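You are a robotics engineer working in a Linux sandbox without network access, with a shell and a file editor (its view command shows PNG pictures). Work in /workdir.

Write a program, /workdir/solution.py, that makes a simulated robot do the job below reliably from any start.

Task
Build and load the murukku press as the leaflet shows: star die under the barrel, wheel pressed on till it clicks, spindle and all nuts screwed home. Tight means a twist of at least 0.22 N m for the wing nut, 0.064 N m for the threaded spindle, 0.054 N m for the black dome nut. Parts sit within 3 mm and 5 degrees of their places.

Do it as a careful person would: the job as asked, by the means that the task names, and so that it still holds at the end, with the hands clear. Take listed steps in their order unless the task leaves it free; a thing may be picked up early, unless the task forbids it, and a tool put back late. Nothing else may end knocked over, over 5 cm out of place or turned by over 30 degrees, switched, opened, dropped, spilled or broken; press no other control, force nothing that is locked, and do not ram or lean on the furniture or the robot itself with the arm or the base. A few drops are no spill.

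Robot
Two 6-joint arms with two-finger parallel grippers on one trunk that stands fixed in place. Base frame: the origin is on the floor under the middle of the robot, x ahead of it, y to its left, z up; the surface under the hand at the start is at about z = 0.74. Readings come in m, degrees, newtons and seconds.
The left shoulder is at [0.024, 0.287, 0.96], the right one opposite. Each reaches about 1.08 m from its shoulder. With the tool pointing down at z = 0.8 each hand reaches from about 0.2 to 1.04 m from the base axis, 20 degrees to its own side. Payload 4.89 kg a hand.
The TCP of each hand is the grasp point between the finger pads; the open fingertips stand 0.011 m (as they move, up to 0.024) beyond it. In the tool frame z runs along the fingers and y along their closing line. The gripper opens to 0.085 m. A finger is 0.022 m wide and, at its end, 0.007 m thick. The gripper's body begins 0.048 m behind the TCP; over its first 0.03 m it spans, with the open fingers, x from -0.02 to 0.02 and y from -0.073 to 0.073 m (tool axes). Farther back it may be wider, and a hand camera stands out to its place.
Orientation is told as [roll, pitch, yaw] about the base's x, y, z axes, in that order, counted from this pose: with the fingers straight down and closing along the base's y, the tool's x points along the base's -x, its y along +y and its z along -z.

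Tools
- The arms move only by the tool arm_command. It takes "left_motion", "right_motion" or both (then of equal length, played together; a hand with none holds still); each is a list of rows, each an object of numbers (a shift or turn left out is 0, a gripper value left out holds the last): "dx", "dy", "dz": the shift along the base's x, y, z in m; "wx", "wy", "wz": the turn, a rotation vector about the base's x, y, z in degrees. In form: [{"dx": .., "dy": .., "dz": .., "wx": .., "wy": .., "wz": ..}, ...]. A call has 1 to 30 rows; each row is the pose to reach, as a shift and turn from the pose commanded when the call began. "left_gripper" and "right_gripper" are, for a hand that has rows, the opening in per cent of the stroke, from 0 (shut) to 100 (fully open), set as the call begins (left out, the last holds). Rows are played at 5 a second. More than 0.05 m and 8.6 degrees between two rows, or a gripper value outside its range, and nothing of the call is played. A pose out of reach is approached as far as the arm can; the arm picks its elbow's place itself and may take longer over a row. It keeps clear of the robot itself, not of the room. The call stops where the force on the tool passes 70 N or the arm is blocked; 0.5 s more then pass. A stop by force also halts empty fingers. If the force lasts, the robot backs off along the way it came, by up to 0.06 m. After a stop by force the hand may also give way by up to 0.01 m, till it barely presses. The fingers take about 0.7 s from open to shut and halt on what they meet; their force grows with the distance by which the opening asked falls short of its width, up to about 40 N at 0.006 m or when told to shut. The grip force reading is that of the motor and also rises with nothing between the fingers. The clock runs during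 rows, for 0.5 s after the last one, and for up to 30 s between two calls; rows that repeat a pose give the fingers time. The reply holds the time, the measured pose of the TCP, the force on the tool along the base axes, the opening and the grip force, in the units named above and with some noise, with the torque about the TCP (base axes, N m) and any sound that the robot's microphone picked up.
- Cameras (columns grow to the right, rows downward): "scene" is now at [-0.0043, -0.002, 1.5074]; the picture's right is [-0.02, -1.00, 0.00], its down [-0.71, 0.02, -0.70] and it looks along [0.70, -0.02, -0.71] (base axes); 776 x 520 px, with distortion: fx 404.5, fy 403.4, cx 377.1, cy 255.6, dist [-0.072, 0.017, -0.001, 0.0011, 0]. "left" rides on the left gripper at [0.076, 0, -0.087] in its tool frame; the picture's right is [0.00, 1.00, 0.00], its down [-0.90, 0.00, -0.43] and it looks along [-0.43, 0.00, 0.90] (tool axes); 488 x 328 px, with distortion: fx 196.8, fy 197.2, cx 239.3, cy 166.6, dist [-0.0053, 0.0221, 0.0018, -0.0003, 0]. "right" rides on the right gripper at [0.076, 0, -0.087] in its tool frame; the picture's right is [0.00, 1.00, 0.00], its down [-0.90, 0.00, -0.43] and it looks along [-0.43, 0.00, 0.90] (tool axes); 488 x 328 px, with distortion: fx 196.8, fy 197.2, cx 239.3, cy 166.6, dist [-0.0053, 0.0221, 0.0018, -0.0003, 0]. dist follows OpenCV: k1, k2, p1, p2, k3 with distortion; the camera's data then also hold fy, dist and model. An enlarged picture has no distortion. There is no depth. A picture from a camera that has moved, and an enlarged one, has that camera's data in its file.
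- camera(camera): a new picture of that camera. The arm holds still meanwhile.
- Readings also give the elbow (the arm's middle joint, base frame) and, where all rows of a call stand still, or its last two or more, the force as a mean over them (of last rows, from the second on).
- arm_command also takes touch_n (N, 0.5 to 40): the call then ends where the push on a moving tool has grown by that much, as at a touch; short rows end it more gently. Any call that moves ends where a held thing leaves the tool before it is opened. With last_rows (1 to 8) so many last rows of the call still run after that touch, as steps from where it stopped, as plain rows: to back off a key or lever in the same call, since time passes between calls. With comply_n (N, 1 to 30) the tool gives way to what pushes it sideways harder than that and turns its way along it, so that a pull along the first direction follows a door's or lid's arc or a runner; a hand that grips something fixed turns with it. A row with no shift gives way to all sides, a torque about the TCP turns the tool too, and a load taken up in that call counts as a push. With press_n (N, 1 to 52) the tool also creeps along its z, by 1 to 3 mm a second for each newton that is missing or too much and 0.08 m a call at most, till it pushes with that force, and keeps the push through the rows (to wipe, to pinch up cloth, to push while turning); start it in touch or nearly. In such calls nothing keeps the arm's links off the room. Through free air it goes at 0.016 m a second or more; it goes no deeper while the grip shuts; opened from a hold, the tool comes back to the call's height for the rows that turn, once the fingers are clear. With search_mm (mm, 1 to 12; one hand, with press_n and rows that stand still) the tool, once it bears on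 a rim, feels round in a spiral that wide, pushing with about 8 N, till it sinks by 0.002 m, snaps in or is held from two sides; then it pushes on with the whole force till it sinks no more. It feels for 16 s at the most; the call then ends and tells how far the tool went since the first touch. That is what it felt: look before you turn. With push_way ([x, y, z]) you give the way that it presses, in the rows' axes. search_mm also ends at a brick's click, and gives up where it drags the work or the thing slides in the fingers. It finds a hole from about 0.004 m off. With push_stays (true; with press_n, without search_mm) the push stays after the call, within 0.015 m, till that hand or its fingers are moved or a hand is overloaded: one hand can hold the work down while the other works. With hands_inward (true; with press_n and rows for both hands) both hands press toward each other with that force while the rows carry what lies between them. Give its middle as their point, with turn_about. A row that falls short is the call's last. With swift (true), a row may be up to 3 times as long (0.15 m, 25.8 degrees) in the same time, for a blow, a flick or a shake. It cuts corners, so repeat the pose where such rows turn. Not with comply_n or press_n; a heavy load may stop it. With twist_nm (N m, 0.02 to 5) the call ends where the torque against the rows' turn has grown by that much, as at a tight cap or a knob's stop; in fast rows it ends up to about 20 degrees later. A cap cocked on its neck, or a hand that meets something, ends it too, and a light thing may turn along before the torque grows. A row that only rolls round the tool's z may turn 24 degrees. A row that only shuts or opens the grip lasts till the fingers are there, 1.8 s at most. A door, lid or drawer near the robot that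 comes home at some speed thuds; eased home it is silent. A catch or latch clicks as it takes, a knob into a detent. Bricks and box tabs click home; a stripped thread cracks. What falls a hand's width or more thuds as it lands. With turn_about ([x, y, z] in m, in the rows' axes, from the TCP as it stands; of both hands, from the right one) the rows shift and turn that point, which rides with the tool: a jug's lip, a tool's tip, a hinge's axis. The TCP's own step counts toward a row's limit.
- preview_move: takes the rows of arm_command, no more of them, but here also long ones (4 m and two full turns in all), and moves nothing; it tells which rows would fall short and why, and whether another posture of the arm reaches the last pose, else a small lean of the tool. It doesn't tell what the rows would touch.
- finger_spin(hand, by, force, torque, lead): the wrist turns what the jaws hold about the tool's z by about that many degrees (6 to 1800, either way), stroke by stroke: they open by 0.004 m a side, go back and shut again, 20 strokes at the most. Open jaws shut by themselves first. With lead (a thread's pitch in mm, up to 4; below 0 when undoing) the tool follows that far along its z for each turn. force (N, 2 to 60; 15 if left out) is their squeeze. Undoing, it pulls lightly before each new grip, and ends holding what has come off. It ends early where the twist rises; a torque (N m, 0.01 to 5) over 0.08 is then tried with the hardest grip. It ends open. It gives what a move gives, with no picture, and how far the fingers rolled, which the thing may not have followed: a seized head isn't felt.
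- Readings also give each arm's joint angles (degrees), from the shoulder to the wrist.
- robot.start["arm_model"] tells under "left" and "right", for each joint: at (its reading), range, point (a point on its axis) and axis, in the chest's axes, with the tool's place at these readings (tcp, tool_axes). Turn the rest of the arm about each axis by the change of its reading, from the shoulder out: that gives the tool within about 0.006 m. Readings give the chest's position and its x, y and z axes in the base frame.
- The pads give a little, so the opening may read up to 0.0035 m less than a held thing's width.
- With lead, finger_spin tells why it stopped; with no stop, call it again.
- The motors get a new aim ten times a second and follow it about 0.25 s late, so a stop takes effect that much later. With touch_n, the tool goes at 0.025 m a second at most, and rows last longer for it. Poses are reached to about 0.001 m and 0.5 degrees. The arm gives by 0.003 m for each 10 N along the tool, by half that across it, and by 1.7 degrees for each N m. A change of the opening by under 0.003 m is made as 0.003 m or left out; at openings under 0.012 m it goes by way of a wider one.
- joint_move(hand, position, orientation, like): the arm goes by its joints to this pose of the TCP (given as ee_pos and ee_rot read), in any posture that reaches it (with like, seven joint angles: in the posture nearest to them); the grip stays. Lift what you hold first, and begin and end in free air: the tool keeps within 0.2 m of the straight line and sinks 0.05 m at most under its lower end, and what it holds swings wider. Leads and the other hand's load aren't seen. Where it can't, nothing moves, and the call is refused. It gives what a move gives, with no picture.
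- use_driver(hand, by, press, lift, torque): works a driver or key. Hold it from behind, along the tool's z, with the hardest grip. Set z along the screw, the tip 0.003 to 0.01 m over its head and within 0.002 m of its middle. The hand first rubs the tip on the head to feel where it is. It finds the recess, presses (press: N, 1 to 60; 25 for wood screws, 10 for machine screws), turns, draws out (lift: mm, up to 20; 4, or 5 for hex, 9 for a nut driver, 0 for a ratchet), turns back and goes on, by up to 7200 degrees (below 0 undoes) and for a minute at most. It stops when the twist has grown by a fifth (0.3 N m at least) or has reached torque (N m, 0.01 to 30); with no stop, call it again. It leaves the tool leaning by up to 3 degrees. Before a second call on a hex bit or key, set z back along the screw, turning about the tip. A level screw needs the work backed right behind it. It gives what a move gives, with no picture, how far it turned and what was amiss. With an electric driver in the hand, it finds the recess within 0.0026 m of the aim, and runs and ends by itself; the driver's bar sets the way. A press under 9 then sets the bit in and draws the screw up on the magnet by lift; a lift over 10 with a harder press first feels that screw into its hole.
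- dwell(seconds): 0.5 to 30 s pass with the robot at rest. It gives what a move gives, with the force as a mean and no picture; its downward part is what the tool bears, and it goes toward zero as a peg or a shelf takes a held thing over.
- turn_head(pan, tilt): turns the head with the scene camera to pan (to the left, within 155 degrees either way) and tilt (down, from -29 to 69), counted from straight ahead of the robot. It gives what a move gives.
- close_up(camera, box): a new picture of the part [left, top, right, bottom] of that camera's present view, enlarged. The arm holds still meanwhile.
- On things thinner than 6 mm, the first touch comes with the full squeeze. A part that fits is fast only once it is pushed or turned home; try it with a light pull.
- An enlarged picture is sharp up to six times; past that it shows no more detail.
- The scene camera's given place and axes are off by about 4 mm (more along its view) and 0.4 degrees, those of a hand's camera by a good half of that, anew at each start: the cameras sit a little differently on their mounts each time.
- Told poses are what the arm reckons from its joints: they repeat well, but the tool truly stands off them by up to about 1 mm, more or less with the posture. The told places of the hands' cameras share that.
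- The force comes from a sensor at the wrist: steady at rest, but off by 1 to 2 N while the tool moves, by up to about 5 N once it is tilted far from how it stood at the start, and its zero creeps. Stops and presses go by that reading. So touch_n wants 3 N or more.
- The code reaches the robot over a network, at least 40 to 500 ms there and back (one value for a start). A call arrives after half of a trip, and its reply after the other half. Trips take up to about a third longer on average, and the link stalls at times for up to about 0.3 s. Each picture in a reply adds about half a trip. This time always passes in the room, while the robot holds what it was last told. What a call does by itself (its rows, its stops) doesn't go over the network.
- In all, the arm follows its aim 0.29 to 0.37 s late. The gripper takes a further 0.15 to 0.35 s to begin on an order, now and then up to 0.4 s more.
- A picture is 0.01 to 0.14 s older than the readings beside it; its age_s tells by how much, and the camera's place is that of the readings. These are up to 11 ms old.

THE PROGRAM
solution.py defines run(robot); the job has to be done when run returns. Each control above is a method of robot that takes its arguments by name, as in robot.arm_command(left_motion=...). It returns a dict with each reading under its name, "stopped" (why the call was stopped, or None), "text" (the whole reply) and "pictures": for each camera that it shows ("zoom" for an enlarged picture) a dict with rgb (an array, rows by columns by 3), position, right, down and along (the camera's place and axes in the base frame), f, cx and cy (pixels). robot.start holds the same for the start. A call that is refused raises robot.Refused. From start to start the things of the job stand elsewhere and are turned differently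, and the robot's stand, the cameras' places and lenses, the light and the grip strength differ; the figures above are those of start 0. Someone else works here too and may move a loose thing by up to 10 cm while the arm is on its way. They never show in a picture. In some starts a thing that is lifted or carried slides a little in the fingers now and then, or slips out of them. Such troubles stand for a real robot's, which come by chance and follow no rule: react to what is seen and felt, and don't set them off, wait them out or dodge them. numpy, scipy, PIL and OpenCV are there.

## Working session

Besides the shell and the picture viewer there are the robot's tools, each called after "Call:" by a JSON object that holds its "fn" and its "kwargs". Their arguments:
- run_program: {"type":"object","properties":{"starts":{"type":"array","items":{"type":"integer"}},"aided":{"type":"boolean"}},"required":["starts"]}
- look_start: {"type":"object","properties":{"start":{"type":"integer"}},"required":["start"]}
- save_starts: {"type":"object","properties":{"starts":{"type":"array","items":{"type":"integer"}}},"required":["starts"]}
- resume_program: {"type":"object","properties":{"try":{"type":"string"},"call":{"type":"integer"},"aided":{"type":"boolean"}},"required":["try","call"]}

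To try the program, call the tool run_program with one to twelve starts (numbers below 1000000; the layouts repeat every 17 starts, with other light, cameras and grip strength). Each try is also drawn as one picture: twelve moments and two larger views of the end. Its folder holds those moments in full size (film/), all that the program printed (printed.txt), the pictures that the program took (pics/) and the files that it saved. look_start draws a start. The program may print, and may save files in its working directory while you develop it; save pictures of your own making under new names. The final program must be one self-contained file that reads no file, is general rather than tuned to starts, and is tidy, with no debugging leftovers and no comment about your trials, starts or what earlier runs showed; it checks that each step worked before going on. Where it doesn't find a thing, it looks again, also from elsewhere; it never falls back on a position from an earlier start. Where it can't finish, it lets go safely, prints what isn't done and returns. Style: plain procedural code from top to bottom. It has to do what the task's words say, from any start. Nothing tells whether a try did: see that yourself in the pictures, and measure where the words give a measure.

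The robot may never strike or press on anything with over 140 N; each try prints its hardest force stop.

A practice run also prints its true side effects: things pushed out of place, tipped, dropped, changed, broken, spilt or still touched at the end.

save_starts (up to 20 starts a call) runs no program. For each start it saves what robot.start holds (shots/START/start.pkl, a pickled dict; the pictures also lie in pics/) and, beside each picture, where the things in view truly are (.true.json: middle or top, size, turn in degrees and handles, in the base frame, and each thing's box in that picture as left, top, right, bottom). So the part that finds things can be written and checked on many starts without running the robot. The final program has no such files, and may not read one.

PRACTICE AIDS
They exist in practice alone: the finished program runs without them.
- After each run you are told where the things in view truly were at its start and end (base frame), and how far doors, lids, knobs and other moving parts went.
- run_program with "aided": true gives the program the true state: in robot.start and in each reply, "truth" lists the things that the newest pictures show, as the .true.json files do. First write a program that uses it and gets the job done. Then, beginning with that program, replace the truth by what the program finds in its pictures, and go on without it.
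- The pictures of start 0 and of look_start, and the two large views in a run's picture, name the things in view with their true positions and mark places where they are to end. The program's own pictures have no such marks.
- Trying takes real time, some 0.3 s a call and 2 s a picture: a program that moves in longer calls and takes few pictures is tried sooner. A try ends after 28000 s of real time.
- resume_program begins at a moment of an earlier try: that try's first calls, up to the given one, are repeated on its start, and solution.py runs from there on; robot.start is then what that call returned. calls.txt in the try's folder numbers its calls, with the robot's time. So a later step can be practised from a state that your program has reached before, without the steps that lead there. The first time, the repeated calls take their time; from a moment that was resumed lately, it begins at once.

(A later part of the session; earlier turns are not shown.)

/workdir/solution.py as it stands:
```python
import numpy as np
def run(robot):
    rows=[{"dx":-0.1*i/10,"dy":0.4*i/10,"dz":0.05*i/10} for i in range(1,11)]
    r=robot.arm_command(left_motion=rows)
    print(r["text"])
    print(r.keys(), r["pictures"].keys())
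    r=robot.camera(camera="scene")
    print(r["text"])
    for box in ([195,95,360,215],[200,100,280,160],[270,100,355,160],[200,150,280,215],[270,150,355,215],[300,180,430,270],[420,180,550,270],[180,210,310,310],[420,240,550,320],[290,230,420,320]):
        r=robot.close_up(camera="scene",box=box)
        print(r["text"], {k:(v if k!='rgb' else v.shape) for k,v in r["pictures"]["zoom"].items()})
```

View /workdir/runs/003_start0/pics/003_zoom.png

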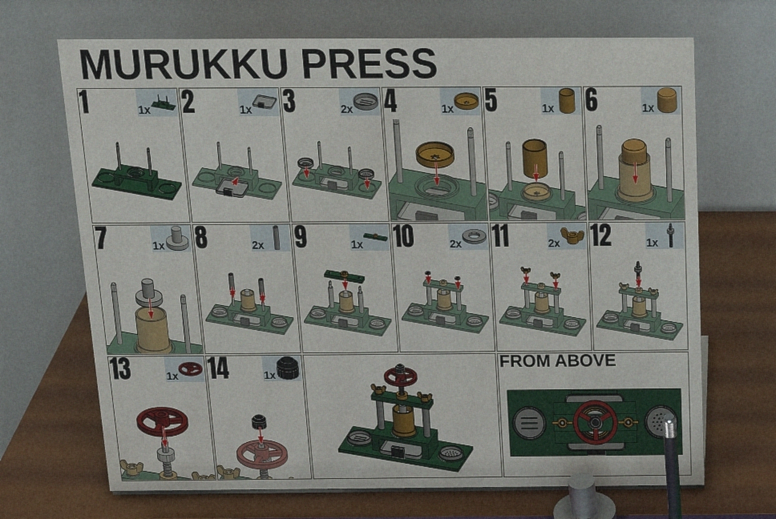

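View /workdir/runs/003_start0/film.png

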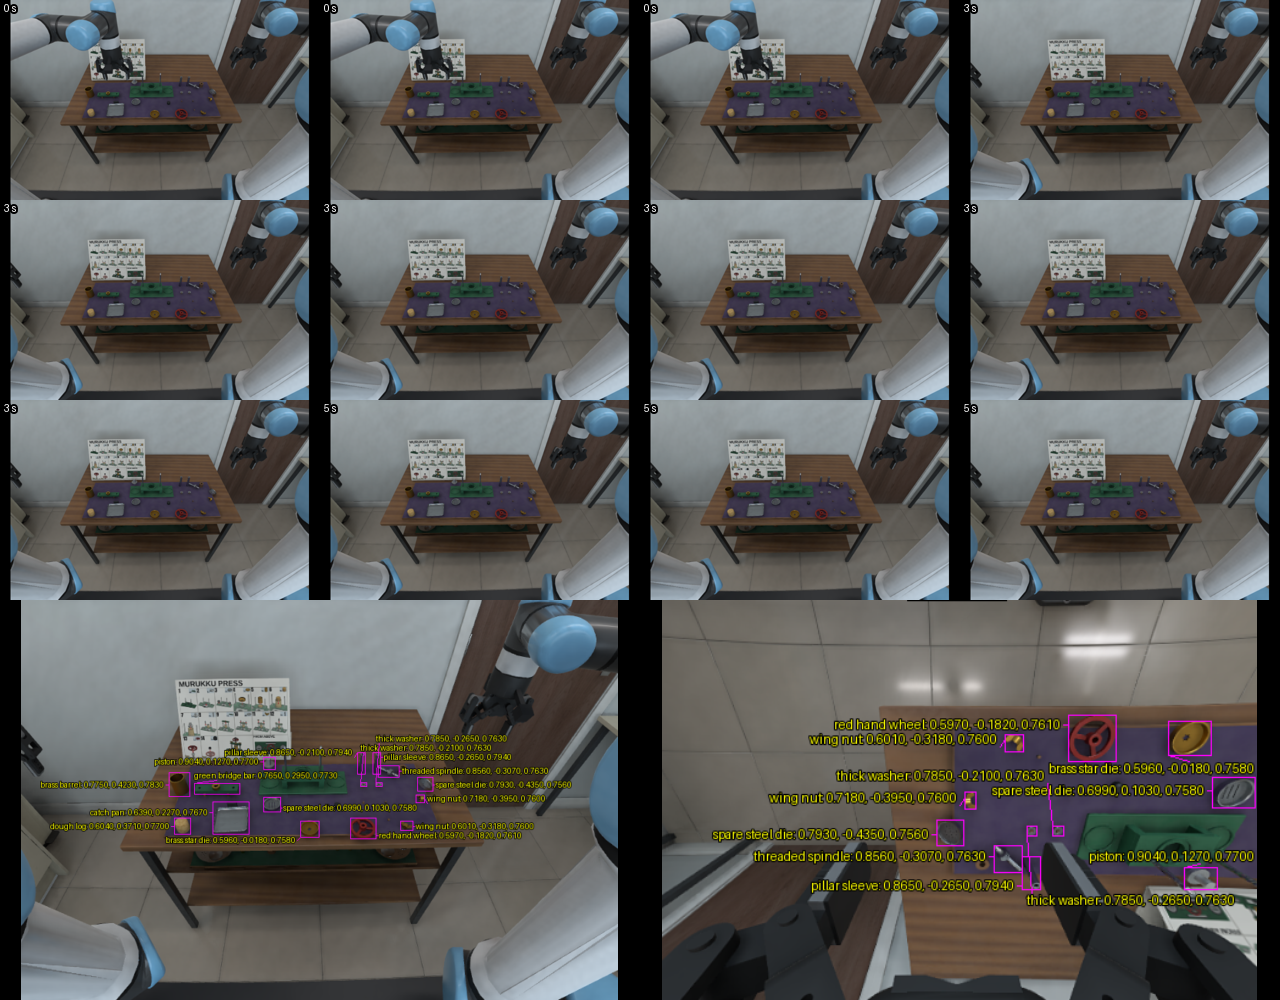

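View /workdir/runs/003_start0/pics/008_zoom.png

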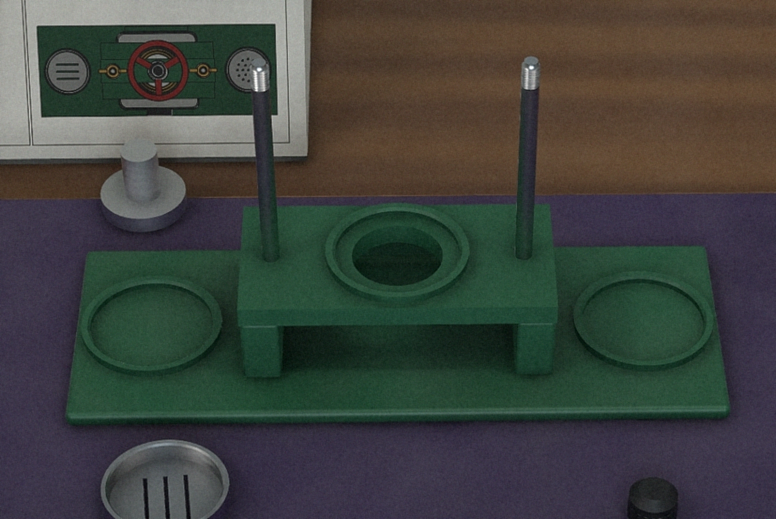

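View /workdir/runs/003_start0/pics/009_zoom.png

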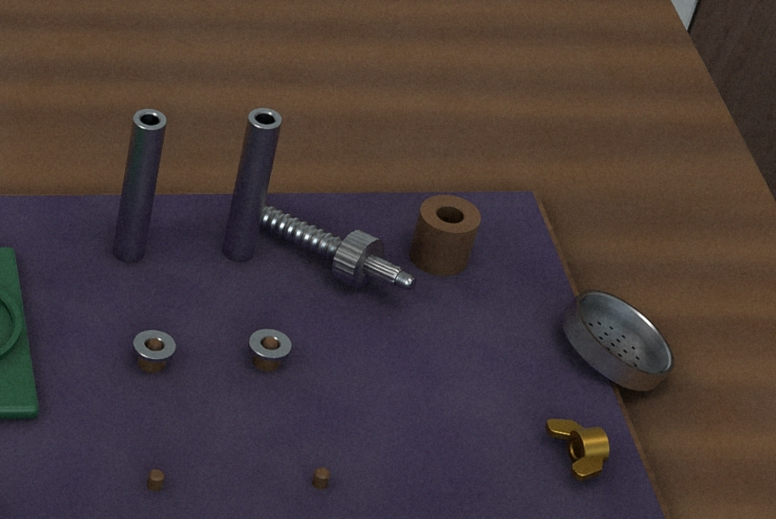

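View /workdir/runs/003_start0/pics/010_zoom.png

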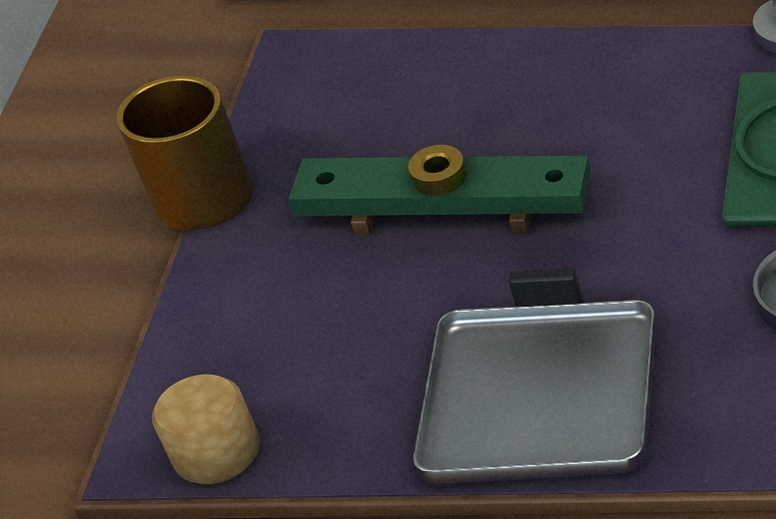

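View /workdir/runs/003_start0/pics/004_zoom.png

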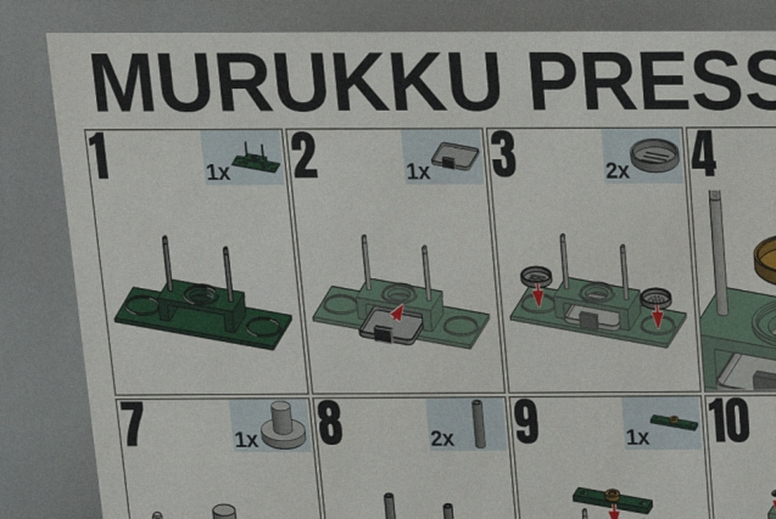

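View /workdir/runs/003_start0/pics/007_zoom.png

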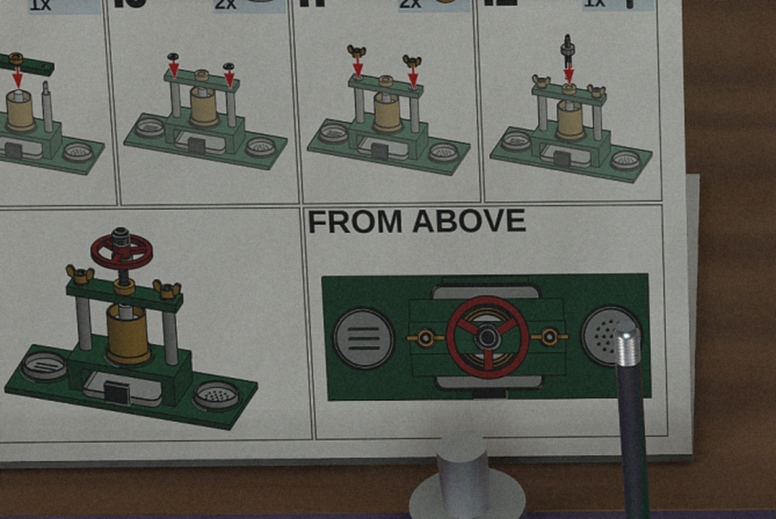

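View /workdir/runs/003_start0/pics/011_zoom.png

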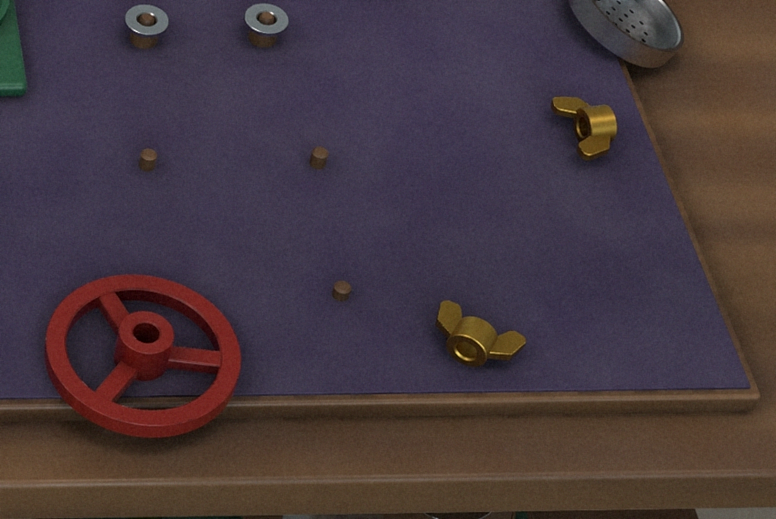

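```bash
cd /workdir; cat > /tmp/t.py <<'EOF'
import json,glob
for s in range(17):
    th={}
    for c in ['scene','left','right']:
        for t in json.load(open(f'shots/{s}/pics/000_{c}.true.json'))['things']:
            th[(t['name'],tuple(t['centre']))]=t
    print('start',s)
    for k in sorted(th):
        t=th[k]
        if t['name'] in ('pillar sleeve','thick washer') and t['tilt']==0: 
            print('  ',t['name'],t['centre'],end=';'); continue
        print('  ',t['name'],t['centre'],t['yaw'],t['tilt'],end=';')
    print()
EOF
python3 /tmp/t.py
```

```text
start 0
   brass barrel [0.775, 0.423, 0.783] -137.0 0;   brass star die [0.596, -0.018, 0.758] -88.0 0;   catch pan [0.639, 0.227, 0.767] 93.0 0;   dough log [0.604, 0.371, 0.77] -42.0 0;   green bridge bar [0.765, 0.295, 0.773] -90.0 0;   pillar sleeve [0.865, -0.265, 0.794];   pillar sleeve [0.865, -0.21, 0.794];   piston [0.904, 0.127, 0.77] -93.0 0;   red hand wheel [0.597, -0.182, 0.761] -10.0 0;   spare steel die [0.699, 0.103, 0.758] 6.0 0;   spare steel die [0.793, -0.435, 0.756] 137.0 24;   thick washer [0.785, -0.265, 0.763];   thick washer [0.785, -0.21, 0.763];   threaded spindle [0.856, -0.307, 0.763] -17.0 83;   wing nut [0.601, -0.318, 0.76] 54.0 90;   wing nut [0.718, -0.395, 0.76] -171.0 90;
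start 1
   brass barrel [0.928, 0.533, 0.764] 173.0 90;   brass star die [0.653, 0.02, 0.758] -73.0 0;   catch pan [0.688, 0.488, 0.766] -94.0 11;   dough log [0.758, 0.112, 0.77] -177.0 0;   green bridge bar [0.815, 0.345, 0.773] -90.0 0;   pillar sleeve [0.915, -0.215, 0.794];   pillar sleeve [0.915, -0.16, 0.794];   piston [0.666, 0.195, 0.77] 13.0 0;   red hand wheel [0.829, -0.388, 0.759] 167.0 15;   spare steel die [0.719, -0.393, 0.754] 90.0 18;   spare steel die [0.749, 0.275, 0.758] 8.0 0;   thick washer [0.835, -0.215, 0.763];   thick washer [0.835, -0.16, 0.763];   threaded spindle [0.819, -0.271, 0.763] -38.0 83;   wing nut [0.687, -0.138, 0.76] -161.0 90;   wing nut [0.904, -0.261, 0.76] -22.0 90;
start 2
   brass barrel [0.684, 0.365, 0.783] -107.0 0;   brass star die [0.64, -0.073, 0.758] -142.0 0;   catch pan [0.578, 0.239, 0.767] 36.0 0;   dough log [0.772, 0.415, 0.759] 178.0 90;   green bridge bar [0.715, 0.245, 0.773] -90.0 0;   pillar sleeve [0.815, -0.315, 0.794];   pillar sleeve [0.815, -0.26, 0.794];   piston [0.884, -0.042, 0.764] 160.0 21;   red hand wheel [0.715, -0.474, 0.761] -159.0 0;   spare steel die [0.559, 0.082, 0.758] -38.0 0;   spare steel die [0.608, -0.294, 0.758] 113.0 0;   thick washer [0.735, -0.315, 0.763];   thick washer [0.735, -0.26, 0.763];   threaded spindle [0.775, -0.299, 0.763] -90.0 83;   wing nut [0.556, -0.223, 0.76] 57.0 90;   wing nut [0.864, -0.293, 0.76] 152.0 90;
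start 3
   brass barrel [0.805, 0.37, 0.783] -90.0 0;   brass star die [0.549, 0.2, 0.758] 57.0 0;   catch pan [0.588, 0.35, 0.767] 178.0 0;   dough log [0.778, 0.473, 0.759] 4.0 90;   green bridge bar [0.715, 0.295, 0.773] -90.0 0;   pillar sleeve [0.815, -0.265, 0.794];   pillar sleeve [0.815, -0.21, 0.794];   piston [0.809, 0.288, 0.77] -165.0 0;   red hand wheel [0.65, -0.435, 0.76] 7.0 17;   spare steel die [0.595, 0.036, 0.758] -178.0 0;   spare steel die [0.639, -0.097, 0.758] -49.0 0;   thick washer [0.735, -0.265, 0.763];   thick washer [0.735, -0.21, 0.763];   threaded spindle [0.715, -0.337, 0.763] -50.0 83;   wing nut [0.776, -0.442, 0.749] -68.0 83;   wing nut [0.85, -0.262, 0.76] 125.0 90;
start 4
   brass barrel [0.864, 0.419, 0.783] 50.0 0;   brass star die [0.922, 0.29, 0.758] 3.0 0;   catch pan [0.719, 0.427, 0.767] -82.0 0;   dough log [0.726, 0.047, 0.77] -68.0 0;   green bridge bar [0.815, 0.295, 0.773] -90.0 0;   pillar sleeve [0.915, -0.265, 0.794];   pillar sleeve [0.915, -0.21, 0.794];   piston [0.984, 0.005, 0.764] -25.0 21;   red hand wheel [0.757, -0.332, 0.761] 147.0 0;   spare steel die [0.655, -0.194, 0.758] -131.0 0;   spare steel die [0.729, 0.138, 0.758] 18.0 0;   thick washer [0.835, -0.265, 0.763];   thick washer [0.835, -0.21, 0.763];   threaded spindle [0.743, -0.192, 0.765] 138.0 91;   wing nut [0.665, 0.052, 0.76] -152.0 90;   wing nut [0.677, -0.047, 0.76] 133.0 90;
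start 5
   brass barrel [0.884, 0.254, 0.783] -109.0 0;   brass star die [0.579, 0.323, 0.758] 16.0 0;   catch pan [0.655, 0.491, 0.765] 71.0 9;   dough log [0.657, 0.205, 0.77] 130.0 0;   green bridge bar [0.765, 0.345, 0.773] -90.0 0;   pillar sleeve [0.865, -0.215, 0.794];   pillar sleeve [0.865, -0.16, 0.794];   piston [0.864, 0.339, 0.77] -120.0 0;   red hand wheel [0.717, -0.322, 0.761] 29.0 0;   spare steel die [0.596, -0.337, 0.758] 138.0 0;   spare steel die [0.642, 0.012, 0.758] -2.0 0;   thick washer [0.785, -0.215, 0.763];   thick washer [0.785, -0.16, 0.763];   threaded spindle [0.895, -0.103, 0.763] -87.0 83;   wing nut [0.566, -0.257, 0.75] 140.0 83;   wing nut [0.904, -0.224, 0.76] -113.0 90;
start 6
   brass barrel [0.938, 0.376, 0.783] 35.0 0;   brass star die [0.946, 0.16, 0.758] 89.0 0;   catch pan [0.714, 0.341, 0.767] 113.0 0;   dough log [0.877, 0.259, 0.77] 89.0 0;   green bridge bar [0.815, 0.245, 0.773] -90.0 0;   pillar sleeve [0.915, -0.315, 0.794];   pillar sleeve [0.915, -0.26, 0.794];   piston [0.873, 0.152, 0.77] -7.0 0;   red hand wheel [0.694, -0.36, 0.761] -100.0 0;   spare steel die [0.651, -0.05, 0.758] -136.0 0;   spare steel die [0.706, -0.478, 0.758] -96.0 0;   thick washer [0.835, -0.315, 0.763];   thick washer [0.835, -0.26, 0.763];   threaded spindle [0.949, -0.459, 0.763] 101.0 83;   wing nut [0.69, -0.17, 0.76] 172.0 90;   wing nut [0.749, -0.006, 0.76] -43.0 90;
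start 7
   brass barrel [0.92, 0.401, 0.783] -153.0 0;   brass star die [0.701, 0.023, 0.758] -141.0 0;   catch pan [0.699, 0.433, 0.767] 127.0 10;   dough log [0.842, 0.428, 0.77] 172.0 0;   green bridge bar [0.815, 0.295, 0.773] -90.0 0;   pillar sleeve [0.915, -0.265, 0.794];   pillar sleeve [0.915, -0.21, 0.794];   piston [0.915, 0.294, 0.77] 48.0 0;   red hand wheel [0.681, -0.441, 0.758] 63.0 14;   spare steel die [0.677, 0.24, 0.758] -105.0 0;   spare steel die [0.885, -0.437, 0.756] -6.0 22;   thick washer [0.835, -0.265, 0.763];   thick washer [0.835, -0.21, 0.763];   threaded spindle [0.979, -0.407, 0.756] 16.0 97;   wing nut [0.641, -0.229, 0.76] -23.0 90;   wing nut [0.733, -0.046, 0.76] -177.0 90;
start 8
   brass barrel [0.78, 0.403, 0.783] 106.0 0;   brass star die [0.659, 0.484, 0.757] 71.0 25;   catch pan [0.531, 0.462, 0.767] 68.0 0;   dough log [0.603, 0.245, 0.77] 15.0 0;   green bridge bar [0.665, 0.345, 0.773] -90.0 0;   pillar sleeve [0.765, -0.215, 0.794];   pillar sleeve [0.765, -0.16, 0.794];   piston [0.478, 0.151, 0.77] 157.0 0;   red hand wheel [0.645, -0.315, 0.761] -90.0 0;   spare steel die [0.484, -0.096, 0.758] 19.0 0;   spare steel die [0.568, -0.003, 0.758] 78.0 0;   thick washer [0.685, -0.215, 0.763];   thick washer [0.685, -0.16, 0.763];   threaded spindle [0.797, -0.274, 0.763] -169.0 83;   wing nut [0.542, -0.262, 0.76] -26.0 90;   wing nut [0.815, -0.059, 0.76] 68.0 90;
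start 9
   brass barrel [0.541, 0.308, 0.783] 136.0 0;   brass star die [0.583, 0.068, 0.758] -136.0 0;   catch pan [0.54, 0.452, 0.767] 117.0 0;   dough log [0.792, 0.355, 0.77] -108.0 0;   green bridge bar [0.665, 0.345, 0.773] -90.0 0;   pillar sleeve [0.765, -0.215, 0.794];   pillar sleeve [0.765, -0.16, 0.794];   piston [0.711, 0.496, 0.765] 15.0 24;   red hand wheel [0.49, -0.135, 0.761] 144.0 0;   spare steel die [0.482, 0.044, 0.758] 32.0 0;   spare steel die [0.524, -0.386, 0.756] 26.0 23;   thick washer [0.685, -0.215, 0.763];   thick washer [0.685, -0.16, 0.763];   threaded spindle [0.784, -0.281, 0.763] -22.0 83;   wing nut [0.701, -0.31, 0.76] 121.0 90;   wing nut [0.795, -0.005, 0.76] -178.0 90;
start 10
   brass barrel [0.568, 0.359, 0.783] -87.0 0;   brass star die [0.481, 0.208, 0.758] 19.0 0;   catch pan [0.542, 0.478, 0.767] -47.0 0;   dough log [0.796, 0.392, 0.77] 38.0 0;   green bridge bar [0.665, 0.395, 0.773] -90.0 0;   pillar sleeve [0.765, -0.165, 0.794];   pillar sleeve [0.765, -0.11, 0.794];   piston [0.529, 0.282, 0.77] -4.0 0;   red hand wheel [0.677, -0.333, 0.761] -38.0 18;   spare steel die [0.545, -0.313, 0.758] 76.0 0;   spare steel die [0.583, 0.153, 0.758] -143.0 0;   thick washer [0.685, -0.165, 0.763];   thick washer [0.685, -0.11, 0.763];   threaded spindle [0.488, -0.227, 0.762] 110.0 76;   wing nut [0.79, 0.037, 0.76] 125.0 90;   wing nut [0.827, -0.112, 0.75] -110.0 0;
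start 11
   brass barrel [0.658, 0.472, 0.783] 54.0 0;   brass star die [0.53, 0.3, 0.758] -90.0 0;   catch pan [0.521, 0.413, 0.767] 159.0 0;   dough log [0.719, 0.359, 0.77] 95.0 0;   green bridge bar [0.665, 0.345, 0.773] -90.0 0;   pillar sleeve [0.765, -0.215, 0.794];   pillar sleeve [0.765, -0.16, 0.794];   piston [0.531, 0.133, 0.77] 145.0 0;   red hand wheel [0.635, -0.358, 0.761] -107.0 0;   spare steel die [0.508, -0.017, 0.758] 155.0 0;   spare steel die [0.568, -0.108, 0.758] -97.0 0;   thick washer [0.685, -0.215, 0.763];   thick washer [0.685, -0.16, 0.763];   threaded spindle [0.814, -0.253, 0.76] 11.0 71;   wing nut [0.519, -0.252, 0.76] 22.0 90;   wing nut [0.734, -0.229, 0.76] 82.0 90;
start 12
   brass barrel [0.888, 0.302, 0.783] -110.0 0;   brass star die [0.593, 0.054, 0.758] -101.0 0;   catch pan [0.614, 0.369, 0.767] -166.0 0;   dough log [0.894, 0.472, 0.76] -1.0 90;   green bridge bar [0.765, 0.295, 0.773] -90.0 0;   pillar sleeve [0.865, -0.265, 0.794];   pillar sleeve [0.865, -0.21, 0.794];   piston [0.882, 0.207, 0.77] -11.0 0;   red hand wheel [0.61, -0.198, 0.761] -171.0 0;   spare steel die [0.623, 0.243, 0.758] -100.0 0;   spare steel die [0.915, -0.439, 0.755] 25.0 21;   thick washer [0.785, -0.265, 0.763];   thick washer [0.785, -0.21, 0.763];   threaded spindle [0.731, -0.401, 0.763] 157.0 83;   wing nut [0.588, -0.041, 0.76] -68.0 90;   wing nut [0.929, -0.176, 0.749] 153.0 89;
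start 13
   brass barrel [0.866, 0.331, 0.783] -178.0 0;   brass star die [0.59, 0.202, 0.758] 30.0 0;   catch pan [0.657, 0.427, 0.767] -96.0 0;   dough log [0.708, 0.306, 0.77] -151.0 0;   green bridge bar [0.765, 0.345, 0.773] -90.0 0;   pillar sleeve [0.865, -0.215, 0.794];   pillar sleeve [0.865, -0.16, 0.794];   piston [0.665, 0.092, 0.77] 140.0 0;   red hand wheel [0.765, -0.387, 0.759] -125.0 16;   spare steel die [0.572, 0.018, 0.757] 47.0 26;   spare steel die [0.653, -0.309, 0.758] -173.0 0;   thick washer [0.785, -0.215, 0.763];   thick washer [0.785, -0.16, 0.763];   threaded spindle [0.904, -0.302, 0.763] -117.0 83;   wing nut [0.568, -0.378, 0.748] 115.0 90;   wing nut [0.641, -0.207, 0.76] 175.0 90;
start 14
   brass barrel [0.788, 0.193, 0.783] -60.0 0;   brass star die [0.527, 0.301, 0.758] -65.0 0;   catch pan [0.576, -0.031, 0.767] -140.0 0;   dough log [0.645, 0.139, 0.77] -19.0 0;   green bridge bar [0.715, 0.195, 0.773] -90.0 0;   pillar sleeve [0.815, -0.365, 0.794];   pillar sleeve [0.815, -0.31, 0.794];   piston [0.606, 0.302, 0.77] 150.0 0;   red hand wheel [0.535, -0.34, 0.761] -164.0 0;   spare steel die [0.56, -0.459, 0.758] -32.0 0;   spare steel die [0.586, -0.233, 0.758] -147.0 0;   thick washer [0.735, -0.365, 0.763];   thick washer [0.735, -0.31, 0.763];   threaded spindle [0.773, -0.405, 0.763] -109.0 83;   wing nut [0.534, -0.142, 0.76] -120.0 90;   wing nut [0.658, -0.154, 0.76] 116.0 90;
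start 15
   brass barrel [0.583, 0.399, 0.783] -130.0 0;   brass star die [0.504, 0.31, 0.758] -32.0 0;   catch pan [0.538, 0.505, 0.767] -1.0 0;   dough log [0.804, 0.241, 0.77] -93.0 0;   green bridge bar [0.665, 0.395, 0.773] -90.0 0;   pillar sleeve [0.765, -0.165, 0.794];   pillar sleeve [0.765, -0.11, 0.794];   piston [0.749, 0.418, 0.77] 112.0 0;   red hand wheel [0.609, -0.197, 0.761] -4.0 0;   spare steel die [0.516, 0.207, 0.758] 85.0 0;   spare steel die [0.586, 0.042, 0.758] 102.0 0;   thick washer [0.685, -0.165, 0.763];   thick washer [0.685, -0.11, 0.763];   threaded spindle [0.814, 0.041, 0.76] 0.0 71;   wing nut [0.495, -0.112, 0.76] 32.0 90;   wing nut [0.717, -0.223, 0.76] 29.0 90;
start 16
   brass barrel [0.903, 0.291, 0.783] -61.0 0;   brass star die [0.699, 0.031, 0.758] -85.0 0;   catch pan [0.653, 0.391, 0.767] -174.0 0;   dough log [0.904, 0.429, 0.77] 170.0 0;   green bridge bar [0.815, 0.295, 0.773] -90.0 0;   pillar sleeve [0.915, -0.265, 0.794];   pillar sleeve [0.915, -0.21, 0.794];   piston [0.822, 0.418, 0.77] 58.0 0;   red hand wheel [0.734, -0.283, 0.761] -33.0 0;   spare steel die [0.674, 0.199, 0.758] 71.0 0;   spare steel die [0.972, -0.391, 0.756] 66.0 23;   thick washer [0.835, -0.265, 0.763];   thick washer [0.835, -0.21, 0.763];   threaded spindle [0.717, -0.423, 0.758] -1.0 90;   wing nut [0.638, -0.268, 0.76] -89.0 90;   wing nut [0.961, -0.05, 0.76] -172.0 90;
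```

```bash
cd /workdir; mkdir -p dev v; cat > /tmp/t.py <<'EOF'
import pickle,cv2,numpy as np
ims=[]
for s in range(17):
    d=pickle.load(open(f'shots/{s}/start.pkl','rb'))
    im=d['pictures']['scene']['rgb']
    print(s, im.shape, d['pictures']['scene']['position'], d['pictures']['scene']['f'], d['pictures']['left']['rgb'].shape,d['pictures']['left']['f'], d['chest position'], d['left_ee_pos'], d['right_ee_pos'], d['head pan, tilt'])
    c=im[130:380,130:660].copy()
    cv2.putText(c,str(s),(5,20),0,0.7,(255,255,0),2)
    ims.append(c)
ims.append(ims[0]*0)
m=np.vstack([np.hstack(ims[i*3:i*3+3]) for i in range(6)])
cv2.imwrite('v/m.png',m[:,:,::-1])
EOF
python3 /tmp/t.py
```

```text
0 (520, 776, 3) [-0.0043 -0.002   1.5074] 404.5 (328, 488, 3) 196.8 [-0.0001, 0.0001, 0.9599] [0.5397, 0.1508, 1.0876] [0.593, -0.4259, 1.108] [-1.4, 45.5]
1 (520, 776, 3) [-0.0027  0.0048  1.5106] 371.6 (328, 488, 3) 196.8 [-0.0001, 0.0, 0.9599] [0.5312, 0.1799, 1.0537] [0.695, -0.4051, 1.0319] [3.3, 43.3]
2 (520, 776, 3) [-0.0053 -0.0028  1.5056] 356.9 (328, 488, 3) 196.8 [-0.0, -0.0, 0.9598] [0.5584, 0.0443, 1.0755] [0.5098, -0.3864, 1.0437] [-2.0, 46.8]
3 (520, 776, 3) [-0.0056 -0.0036  1.5055] 405.3 (328, 488, 3) 196.8 [-0.0001, 0.0, 0.96] [0.6385, 0.2829, 1.0589] [0.5583, -0.2811, 1.0103] [-2.6, 46.9]
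4 (520, 776, 3) [-0.0023  0.0025  1.511 ] 405.7 (328, 488, 3) 196.8 [-0.0002, 0.0, 0.9601] [0.5425, 0.1441, 1.0601] [0.6097, -0.2835, 1.0551] [1.7, 43.0]
5 (520, 776, 3) [-3.0000e-04  4.7000e-03  1.5152e+00] 339.5 (328, 488, 3) 196.8 [0.0, 0.0, 0.96] [0.5228, 0.2022, 1.0801] [0.5107, -0.231, 1.0842] [3.2, 40.2]
6 (520, 776, 3) [-4.3000e-03 -1.0000e-04  1.5073e+00] 328.9 (328, 488, 3) 196.8 [-0.0002, -0.0, 0.96] [0.6774, 0.2357, 1.0509] [0.6222, -0.3777, 1.0247] [-0.1, 45.6]
7 (520, 776, 3) [1.5000e-03 1.1500e-02 1.5211e+00] 345.9 (328, 488, 3) 196.8 [-0.0, 0.0002, 0.9602] [0.6159, 0.1976, 1.0795] [0.5213, -0.2055, 1.0916] [7.5, 36.4]
8 (520, 776, 3) [-0.0084  0.0134  1.5026] 372.1 (328, 488, 3) 196.8 [0.0, -0.0001, 0.96] [0.5894, 0.2948, 1.0769] [0.5362, -0.1633, 1.0557] [9.8, 49.0]
9 (520, 776, 3) [-8.1000e-03  1.1000e-03  1.5013e+00] 334.0 (328, 488, 3) 196.8 [-0.0001, -0.0001, 0.96] [0.6116, 0.3173, 1.0221] [0.6547, -0.236, 1.0827] [0.8, 49.9]
10 (520, 776, 3) [-0.0089  0.012   1.5014] 354.6 (328, 488, 3) 196.8 [-0.0001, -0.0002, 0.96] [0.6475, 0.3193, 1.0463] [0.5156, -0.2197, 1.097] [8.8, 49.8]
11 (520, 776, 3) [-0.0092  0.0082  1.5004] 324.4 (328, 488, 3) 196.8 [-0.0001, 0.0001, 0.96] [0.5227, 0.2046, 1.078] [0.5681, -0.3062, 1.0972] [6.1, 50.6]
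12 (520, 776, 3) [-0.0045  0.0061  1.5074] 363.9 (328, 488, 3) 196.8 [0.0, -0.0001, 0.9598] [0.6368, 0.2112, 1.0203] [0.6268, -0.3052, 1.0497] [4.3, 45.6]
13 (520, 776, 3) [-0.0058  0.0048  1.5049] 339.0 (328, 488, 3) 196.8 [0.0, 0.0002, 0.9599] [0.568, 0.1957, 1.0324] [0.6437, -0.3476, 1.0525] [3.4, 47.3]
14 (520, 776, 3) [-0.0067 -0.0029  1.5036] 407.3 (328, 488, 3) 196.8 [-0.0001, 0.0001, 0.96] [0.6732, 0.142, 1.0036] [0.5596, -0.3521, 1.0807] [-2.1, 48.2]
15 (520, 776, 3) [-0.0092  0.0147  1.5016] 391.8 (328, 488, 3) 196.8 [0.0001, -0.0001, 0.96] [0.6052, 0.3019, 1.1063] [0.5844, -0.1296, 1.0497] [10.9, 49.6]
16 (520, 776, 3) [-3.1000e-03 -3.0000e-04  1.5095e+00] 367.4 (328, 488, 3) 196.8 [0.0001, -0.0, 0.9601] [0.5665, 0.2347, 1.03] [0.5974, -0.296, 1.0423] [-0.2, 44.1]
```

View /workdir/v/m.png

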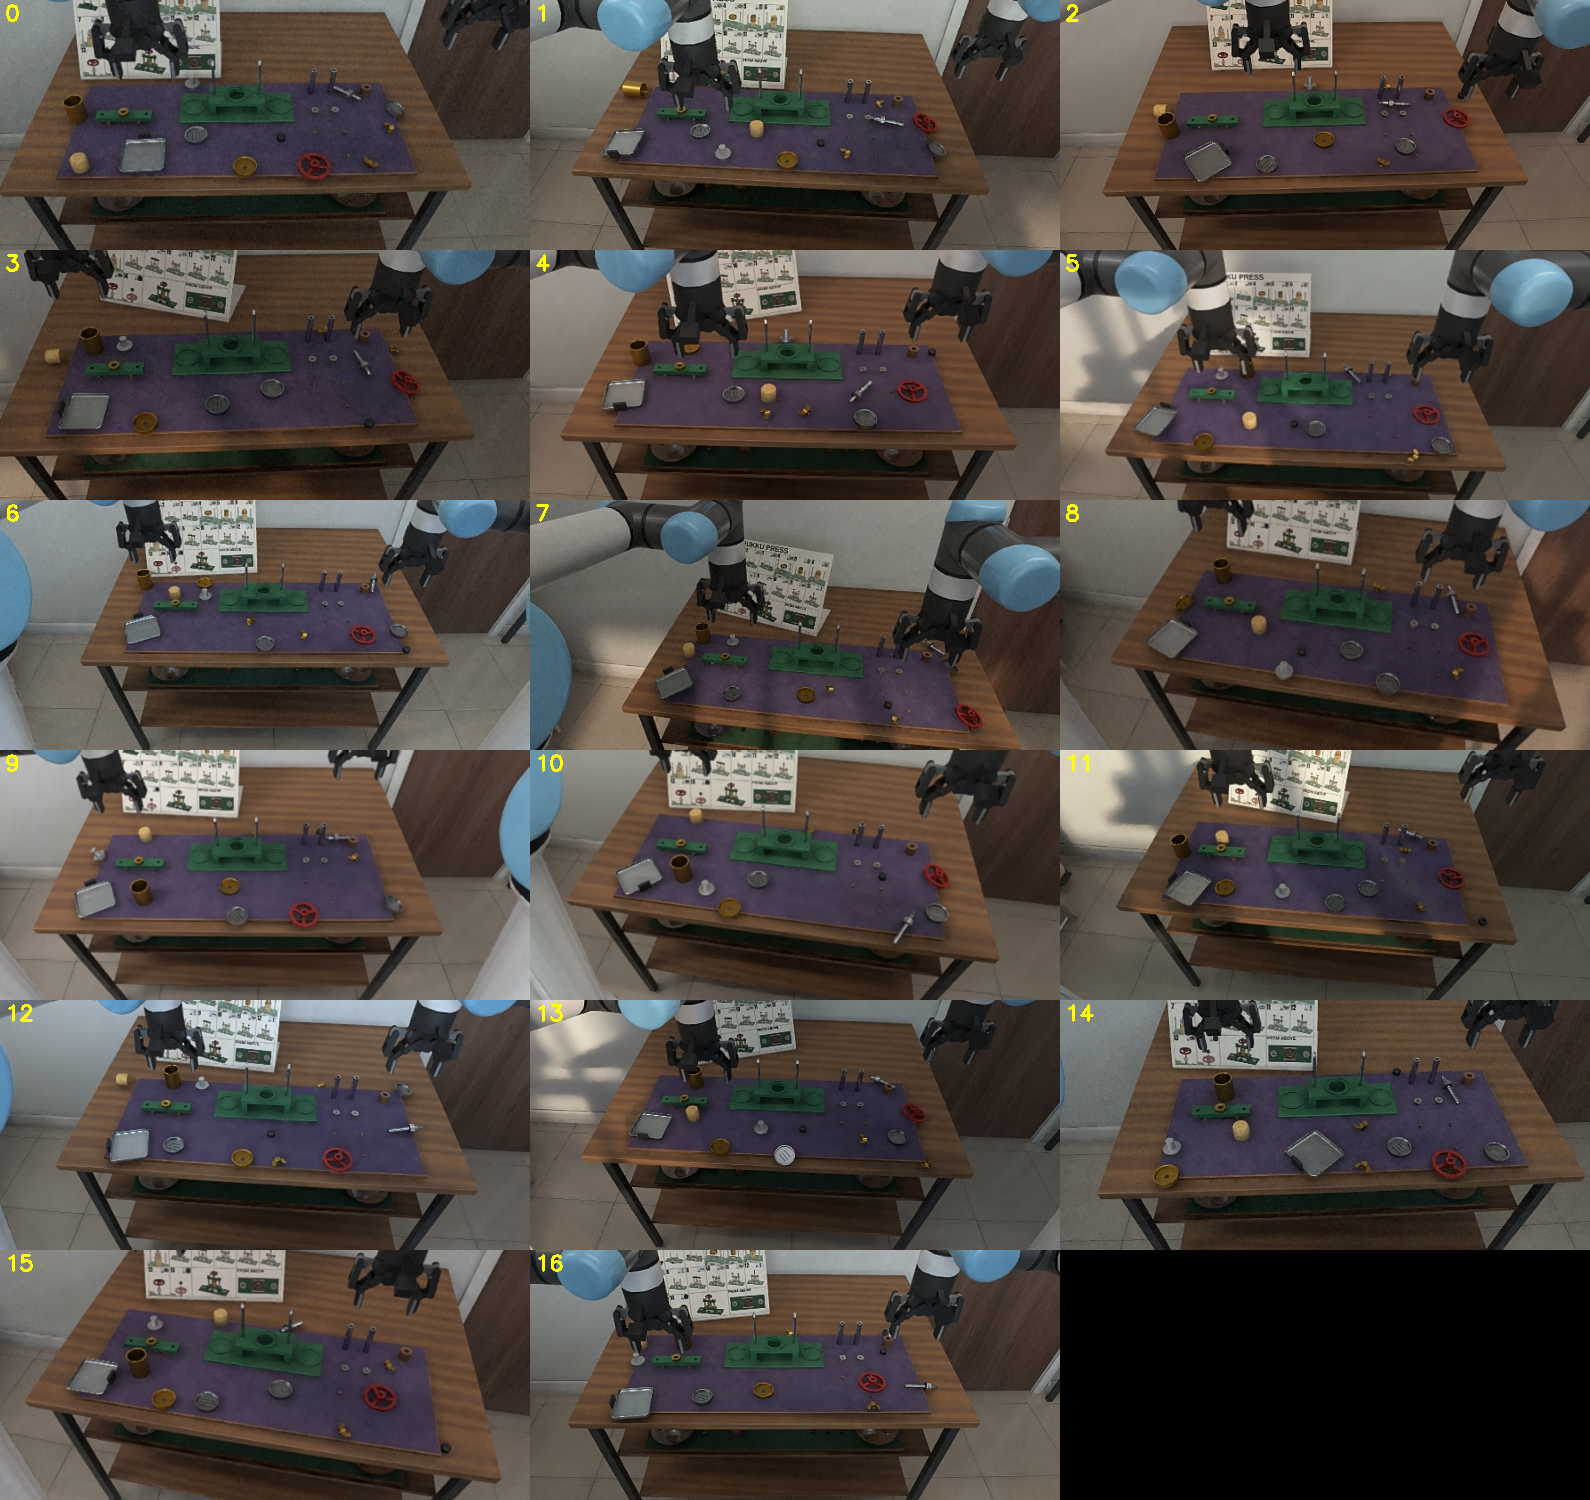

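```bash
cd /workdir; cat > dev/base.py <<'EOF'
import numpy as np, pickle, time
from scipy.spatial.transform import Rotation as Rot
R0=np.diag([-1.,1.,-1.])
S={}
def rpy(r=0,p=0,y=0): return Rot.from_euler('xyz',[r,p,y],degrees=True).as_matrix()@R0
def pose(h): return np.array(S['r'][h+'_ee_pos']), rpy(*S['r'][h+'_ee_rot'])
def call(name,**k):
    r=getattr(S['robot'],name)(**k)
    if 'left_ee_pos' in r: S['r']=r
    return r
def rows_to(h,p,R,step=0.045,ang=8.):
    p0,Ra=pose(h); d=np.array(p)-p0; w=Rot.from_matrix(R@Ra.T).as_rotvec(degrees=True)
    n=int(max(1,np.ceil(np.linalg.norm(d)/step),np.ceil(np.linalg.norm(w)/ang)))
    return [dict(zip(('dx','dy','dz','wx','wy','wz'),map(float,np.r_[d,w]*i/n))) for i in range(1,n+1)]
def move(h,p,R=None,grip=None,step=0.045,hold=0,**k):
    if R is None: R=pose(h)[1]
    while True:
        rows=rows_to(h,p,R,step); rows+= [rows[-1]]*hold
        a={h+'_motion':rows[:30]}
        if grip is not None: a[h+'_gripper']=grip
        r=call('arm_command',**a,**k)
        if len(rows)<=30 or r['stopped']: return r
def show(tag,h):
    r=S['r']; print(tag,'t',r['time'],r[h+'_ee_pos'],r[h+'_ee_rot'],'F',r[h+'_force'],'T',r[h+'_torque'],'w',r[h+'_width'],r[h+'_grasp_force'],'stop',r['stopped'], 'q', r[h+'_joint angles'])
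def proj(c,P):
    d=np.asarray(P)-c['position']; x=d@c['right']/(d@c['along']); y=d@c['down']/(d@c['along'])
    return np.stack([c['cx']+c['f']*x,c['cy']+c['f']*y],-1)
def handcam(h):
    p,R=pose(h)
    return dict(position=p+R@[0.076,0,-0.087],right=R@[0,1.,0],down=R@[-0.903,0,-0.43],along=R@[-0.43,0,0.903],f=196.8,cx=239.3,cy=166.6)
def zoom(h,P,rad):
    c=handcam(h); u,v=proj(c,P); s=rad*c['f']/((np.asarray(P)-c['position'])@c['along'])
    box=[max(0,u-s*1.49),max(0,v-s),min(487,u+s*1.49),min(327,v+s)]
    return call('close_up',camera=h,box=[int(round(b)) for b in box])['pictures']['zoom']
def look_pose(P,R,dist):
    return np.asarray(P)-R@np.array([-0.43,0,0.903])*dist-R@[0.076,0,-0.087]
def begin(robot):
    S['robot']=robot; S['r']=robot.start
EOF
cat dev/base.py > solution.py; cat >> solution.py <<'EOF'
def run(robot):
    begin(robot)
    out={}
    move('left',[0.5,0.45,1.1])
    T={'wing1':([0.601,-0.318,0.76],0.025),'wheel':([0.597,-0.182,0.761],0.048),'star':([0.596,-0.018,0.758],0.036),'dome':([0.685,-0.098,0.76],0.025),
       'washer':([0.785,-0.21,0.763],0.02),'spindle':([0.856,-0.307,0.763],0.05),'die2':([0.793,-0.435,0.756],0.04),'tube':([0.865,-0.365,0.765],0.03)}
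    for n,(P,rad) in T.items():
        for i,R in enumerate([rpy(0,25.5,0),rpy(0,-20,0)]):
            t=time.time()
            move('right',look_pose(P,R,0.26),R); show(n,'right')
            t1=time.time()
            out[n+str(i)]=zoom('right',P,rad)
            print(t1-t,time.time()-t1)
    move('right',[0.5,-0.4,1.1],rpy())
    out['fingers_open']=call('camera',camera='right')['pictures']['right']
    move('right',[0.5,-0.4,1.1],rpy(),grip=0,hold=4);show('shut','right')
    out['fingers_shut']=call('camera',camera='right')['pictures']['right']
    T={'barrel':([0.775,0.423,0.783],0.05),'dough':([0.604,0.371,0.77],0.035),'pan':([0.639,0.227,0.767],0.075),'die1':([0.699,0.103,0.758],0.036),'bridge':([0.765,0.295,0.773],0.06),'piston':([0.904,0.127,0.77],0.035)}
    for n,(P,rad) in T.items():
        for i,R in enumerate([rpy(0,25.5,0),rpy(0,-20,0)]):
            if n=='piston': R=[rpy(0,0,0),rpy(0,-20,0)][i]
            move('left',look_pose(P,R,0.28 if n!='piston' else 0.36),R); show(n,'left')
            out[n+str(i)]=zoom('left',P,rad)
    for i,R in enumerate([rpy(0,25.5,0),rpy(0,-20,0),rpy(0,-35,0)]):
        P=[0.79,0.0,0.8]
        move('left',look_pose(P,R,0.34),R); show('base','left')
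        out['base'+str(i)]=zoom('left',P,0.11)
    pickle.dump(out,open('survey.pkl','wb'))
EOF
```

```text
(no output)
```

Call:
{"fn": "run_program", "kwargs": {"starts": [0]}}

```text
start 0: the program ran to its end; ended at 74 s after 67 calls; force stops 0; side effects: none; picture: runs/004_start0/film.png
truly, at the start (base frame, m): catch pan middle [0.639, 0.227, 0.767], turned 93.0 degrees; brass star die middle [0.596, -0.018, 0.758], turned -88.0 degrees; spare steel die middle [0.699, 0.103, 0.758], turned 6.0 degrees; spare steel die middle [0.793, -0.435, 0.756], turned 137.0 degrees; brass barrel middle [0.775, 0.423, 0.783], turned -137.0 degrees; dough log middle [0.604, 0.371, 0.77], turned -42.0 degrees; piston middle [0.904, 0.127, 0.77], turned -93.0 degrees; green bridge bar middle [0.765, 0.295, 0.773], turned -90.0 degrees; pillar sleeve middle [0.865, -0.21, 0.794], turned -90.0 degrees; thick washer middle [0.785, -0.21, 0.763], turned -90.0 degrees; pillar sleeve middle [0.865, -0.265, 0.794], turned -90.0 degrees; thick washer middle [0.785, -0.265, 0.763], turned -90.0 degrees; wing nut middle [0.601, -0.318, 0.76], turned 54.0 degrees; wing nut middle [0.718, -0.395, 0.76], turned -171.0 degrees; threaded spindle middle [0.856, -0.307, 0.763], turned -17.0 degrees; red hand wheel middle [0.597, -0.182, 0.761], turned -10.0 degrees
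truly, at the end (base frame, m): catch pan middle [0.639, 0.227, 0.767], turned 93.0 degrees; brass star die middle [0.596, -0.018, 0.758], turned -88.0 degrees; spare steel die middle [0.699, 0.103, 0.758], turned 6.0 degrees; spare steel die middle [0.793, -0.435, 0.756], turned 137.0 degrees; brass barrel middle [0.775, 0.423, 0.783], turned -137.0 degrees; dough log middle [0.604, 0.371, 0.77], turned -42.0 degrees; piston middle [0.904, 0.127, 0.77], turned -93.0 degrees; green bridge bar middle [0.765, 0.295, 0.773], turned -90.0 degrees; pillar sleeve middle [0.865, -0.21, 0.794], turned -90.0 degrees; thick washer middle [0.785, -0.21, 0.763], turned -90.0 degrees; pillar sleeve middle [0.865, -0.265, 0.794], turned -90.0 degrees; thick washer middle [0.785, -0.265, 0.763], turned -90.0 degrees; wing nut middle [0.601, -0.318, 0.76], turned 54.0 degrees; wing nut middle [0.718, -0.395, 0.76], turned -171.0 degrees; threaded spindle middle [0.856, -0.307, 0.763], turned -17.0 degrees; red hand wheel middle [0.597, -0.182, 0.761], turned -10.0 degrees
, 95.1, 90.2, -15.0]
barrel t 44.4 [0.8062, 0.423, 0.9519] [0.0, 25.6, 0.0] F [-1.1, 0.9, 1.4] T [-0.07, -0.22, 0.05] w 0.0853 0.0 stop None q [-9.3, 57.5, 0.0, 29.0, 61.2, 94.0, -8.3]
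barrel t 46.5 [0.6768, 0.423, 0.9236] [-0.2, -20.2, 0.1] F [0.0, -0.4, -0.4] T [0.03, -0.03, 0.0] w 0.0853 0.0 stop None q [-14.9, 16.5, 0.0, 113.3, 149.3, 84.8, -14.0]
dough t 48.7 [0.6359, 0.3712, 0.9392] [0.4, 25.4, 0.2] F [-0.4, 0.6, 1.6] T [-0.03, -0.1, 0.03] w 0.0853 0.0 stop None q [-7.1, 29.2, 0.0, 80.2, 84.2, 93.4, -6.3]
dough t 50.8 [0.5052, 0.3706, 0.9103] [-0.3, -19.9, -0.2] F [0.3, -0.5, -0.8] T [0.04, -0.01, 0.01] w 0.0853 0.1 stop None q [-13.9, -3.9, 0.0, 139.3, 154.6, 85.0, -13.3]
pan t 52.9 [0.6699, 0.2269, 0.9355] [0.2, 25.4, -0.1] F [-0.9, 0.6, 1.5] T [-0.05, -0.18, 0.03] w 0.0853 0.0 stop None q [4.8, 37.4, 0.0, 67.5, 79.5, 88.2, 4.2]
pan t 55.1 [0.5407, 0.2275, 0.9083] [-0.2, -19.8, -0.1] F [-0.1, -0.2, -0.9] T [0.0, -0.06, 0.0] w 0.0853 0.1 stop None q [8.0, 7.1, 0.0, 128.3, 155.0, 92.5, 7.5]
die1 t 57.4 [0.73, 0.1028, 0.9268] [0.4, 25.4, 0.3] F [-1.0, 0.4, 2.0] T [0.0, -0.21, 0.01] w 0.0853 0.1 stop None q [13.1, 54.0, 0.0, 39.2, 68.3, 84.7, 12.2]
die1 t 59.5 [0.6012, 0.1029, 0.8991] [0.0, -20.0, -0.1] F [0.3, -0.4, -0.6] T [0.04, -0.02, 0.01] w 0.0853 0.1 stop None q [20.7, 21.3, 0.0, 110.6, 150.7, 97.0, 19.4]
bridge t 61.9 [0.7956, 0.2953, 0.9417] [0.0, 25.4, -0.2] F [-0.5, 0.8, 1.5] T [-0.06, -0.13, 0.05] w 0.0853 0.0 stop None q [-0.6, 56.9, 0.0, 31.5, 62.9, 90.3, -0.7]
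bridge t 64.0 [0.6671, 0.2953, 0.9135] [-0.3, -19.7, 0.2] F [0.3, -0.6, -0.5] T [0.05, 0.0, 0.02] w 0.0853 0.1 stop None q [-1.1, 18.1, 0.0, 112.7, 150.6, 89.3, -0.9]
piston t 66.2 [0.825, 0.1266, 1.0079] [0.1, -0.3, 0.1] F [0.0, 0.2, 0.2] T [-0.04, -0.02, -0.01] w 0.0853 0.1 stop None q [11.6, 47.8, 0.0, 41.5, 89.6, 90.1, 11.7]
piston t 67.9 [0.7482, 0.1275, 0.9669] [-0.1, -19.9, -0.1] F [-0.1, -0.4, -1.1] T [0.03, -0.09, 0.0] w 0.0853 0.0 stop None q [14.2, 29.7, 0.0, 85.7, 134.7, 94.6, 13.3]
base t 70.1 [0.7971, 0.042, 1.0084] [0.1, 10.2, -0.2] F [-0.5, 0.3, 0.8] T [-0.02, -0.08, 0.01] w 0.0853 0.1 stop None q [17.0, 67.4, 0.0, 1.7, 59.2, 87.2, 16.5]
base t 72.2 [0.6486, 0.0004, 0.9828] [-0.4, -19.7, 0.4] F [-0.2, -0.7, -1.1] T [0.06, -0.08, 0.02] w 0.0853 0.0 stop None q [27.8, 26.6, 0.0, 87.4, 131.7, 98.8, 26.7]
base t 73.5 [0.6065, -0.0004, 0.94] [0.3, -35.0, -0.5] F [0.5, -0.8, -1.1] T [0.03, -0.06, 0.06] w 0.0853 0.1 stop None q [32.6, 26.0, 0.0, 104.5, 161.0, 108.0, 27.3]
```

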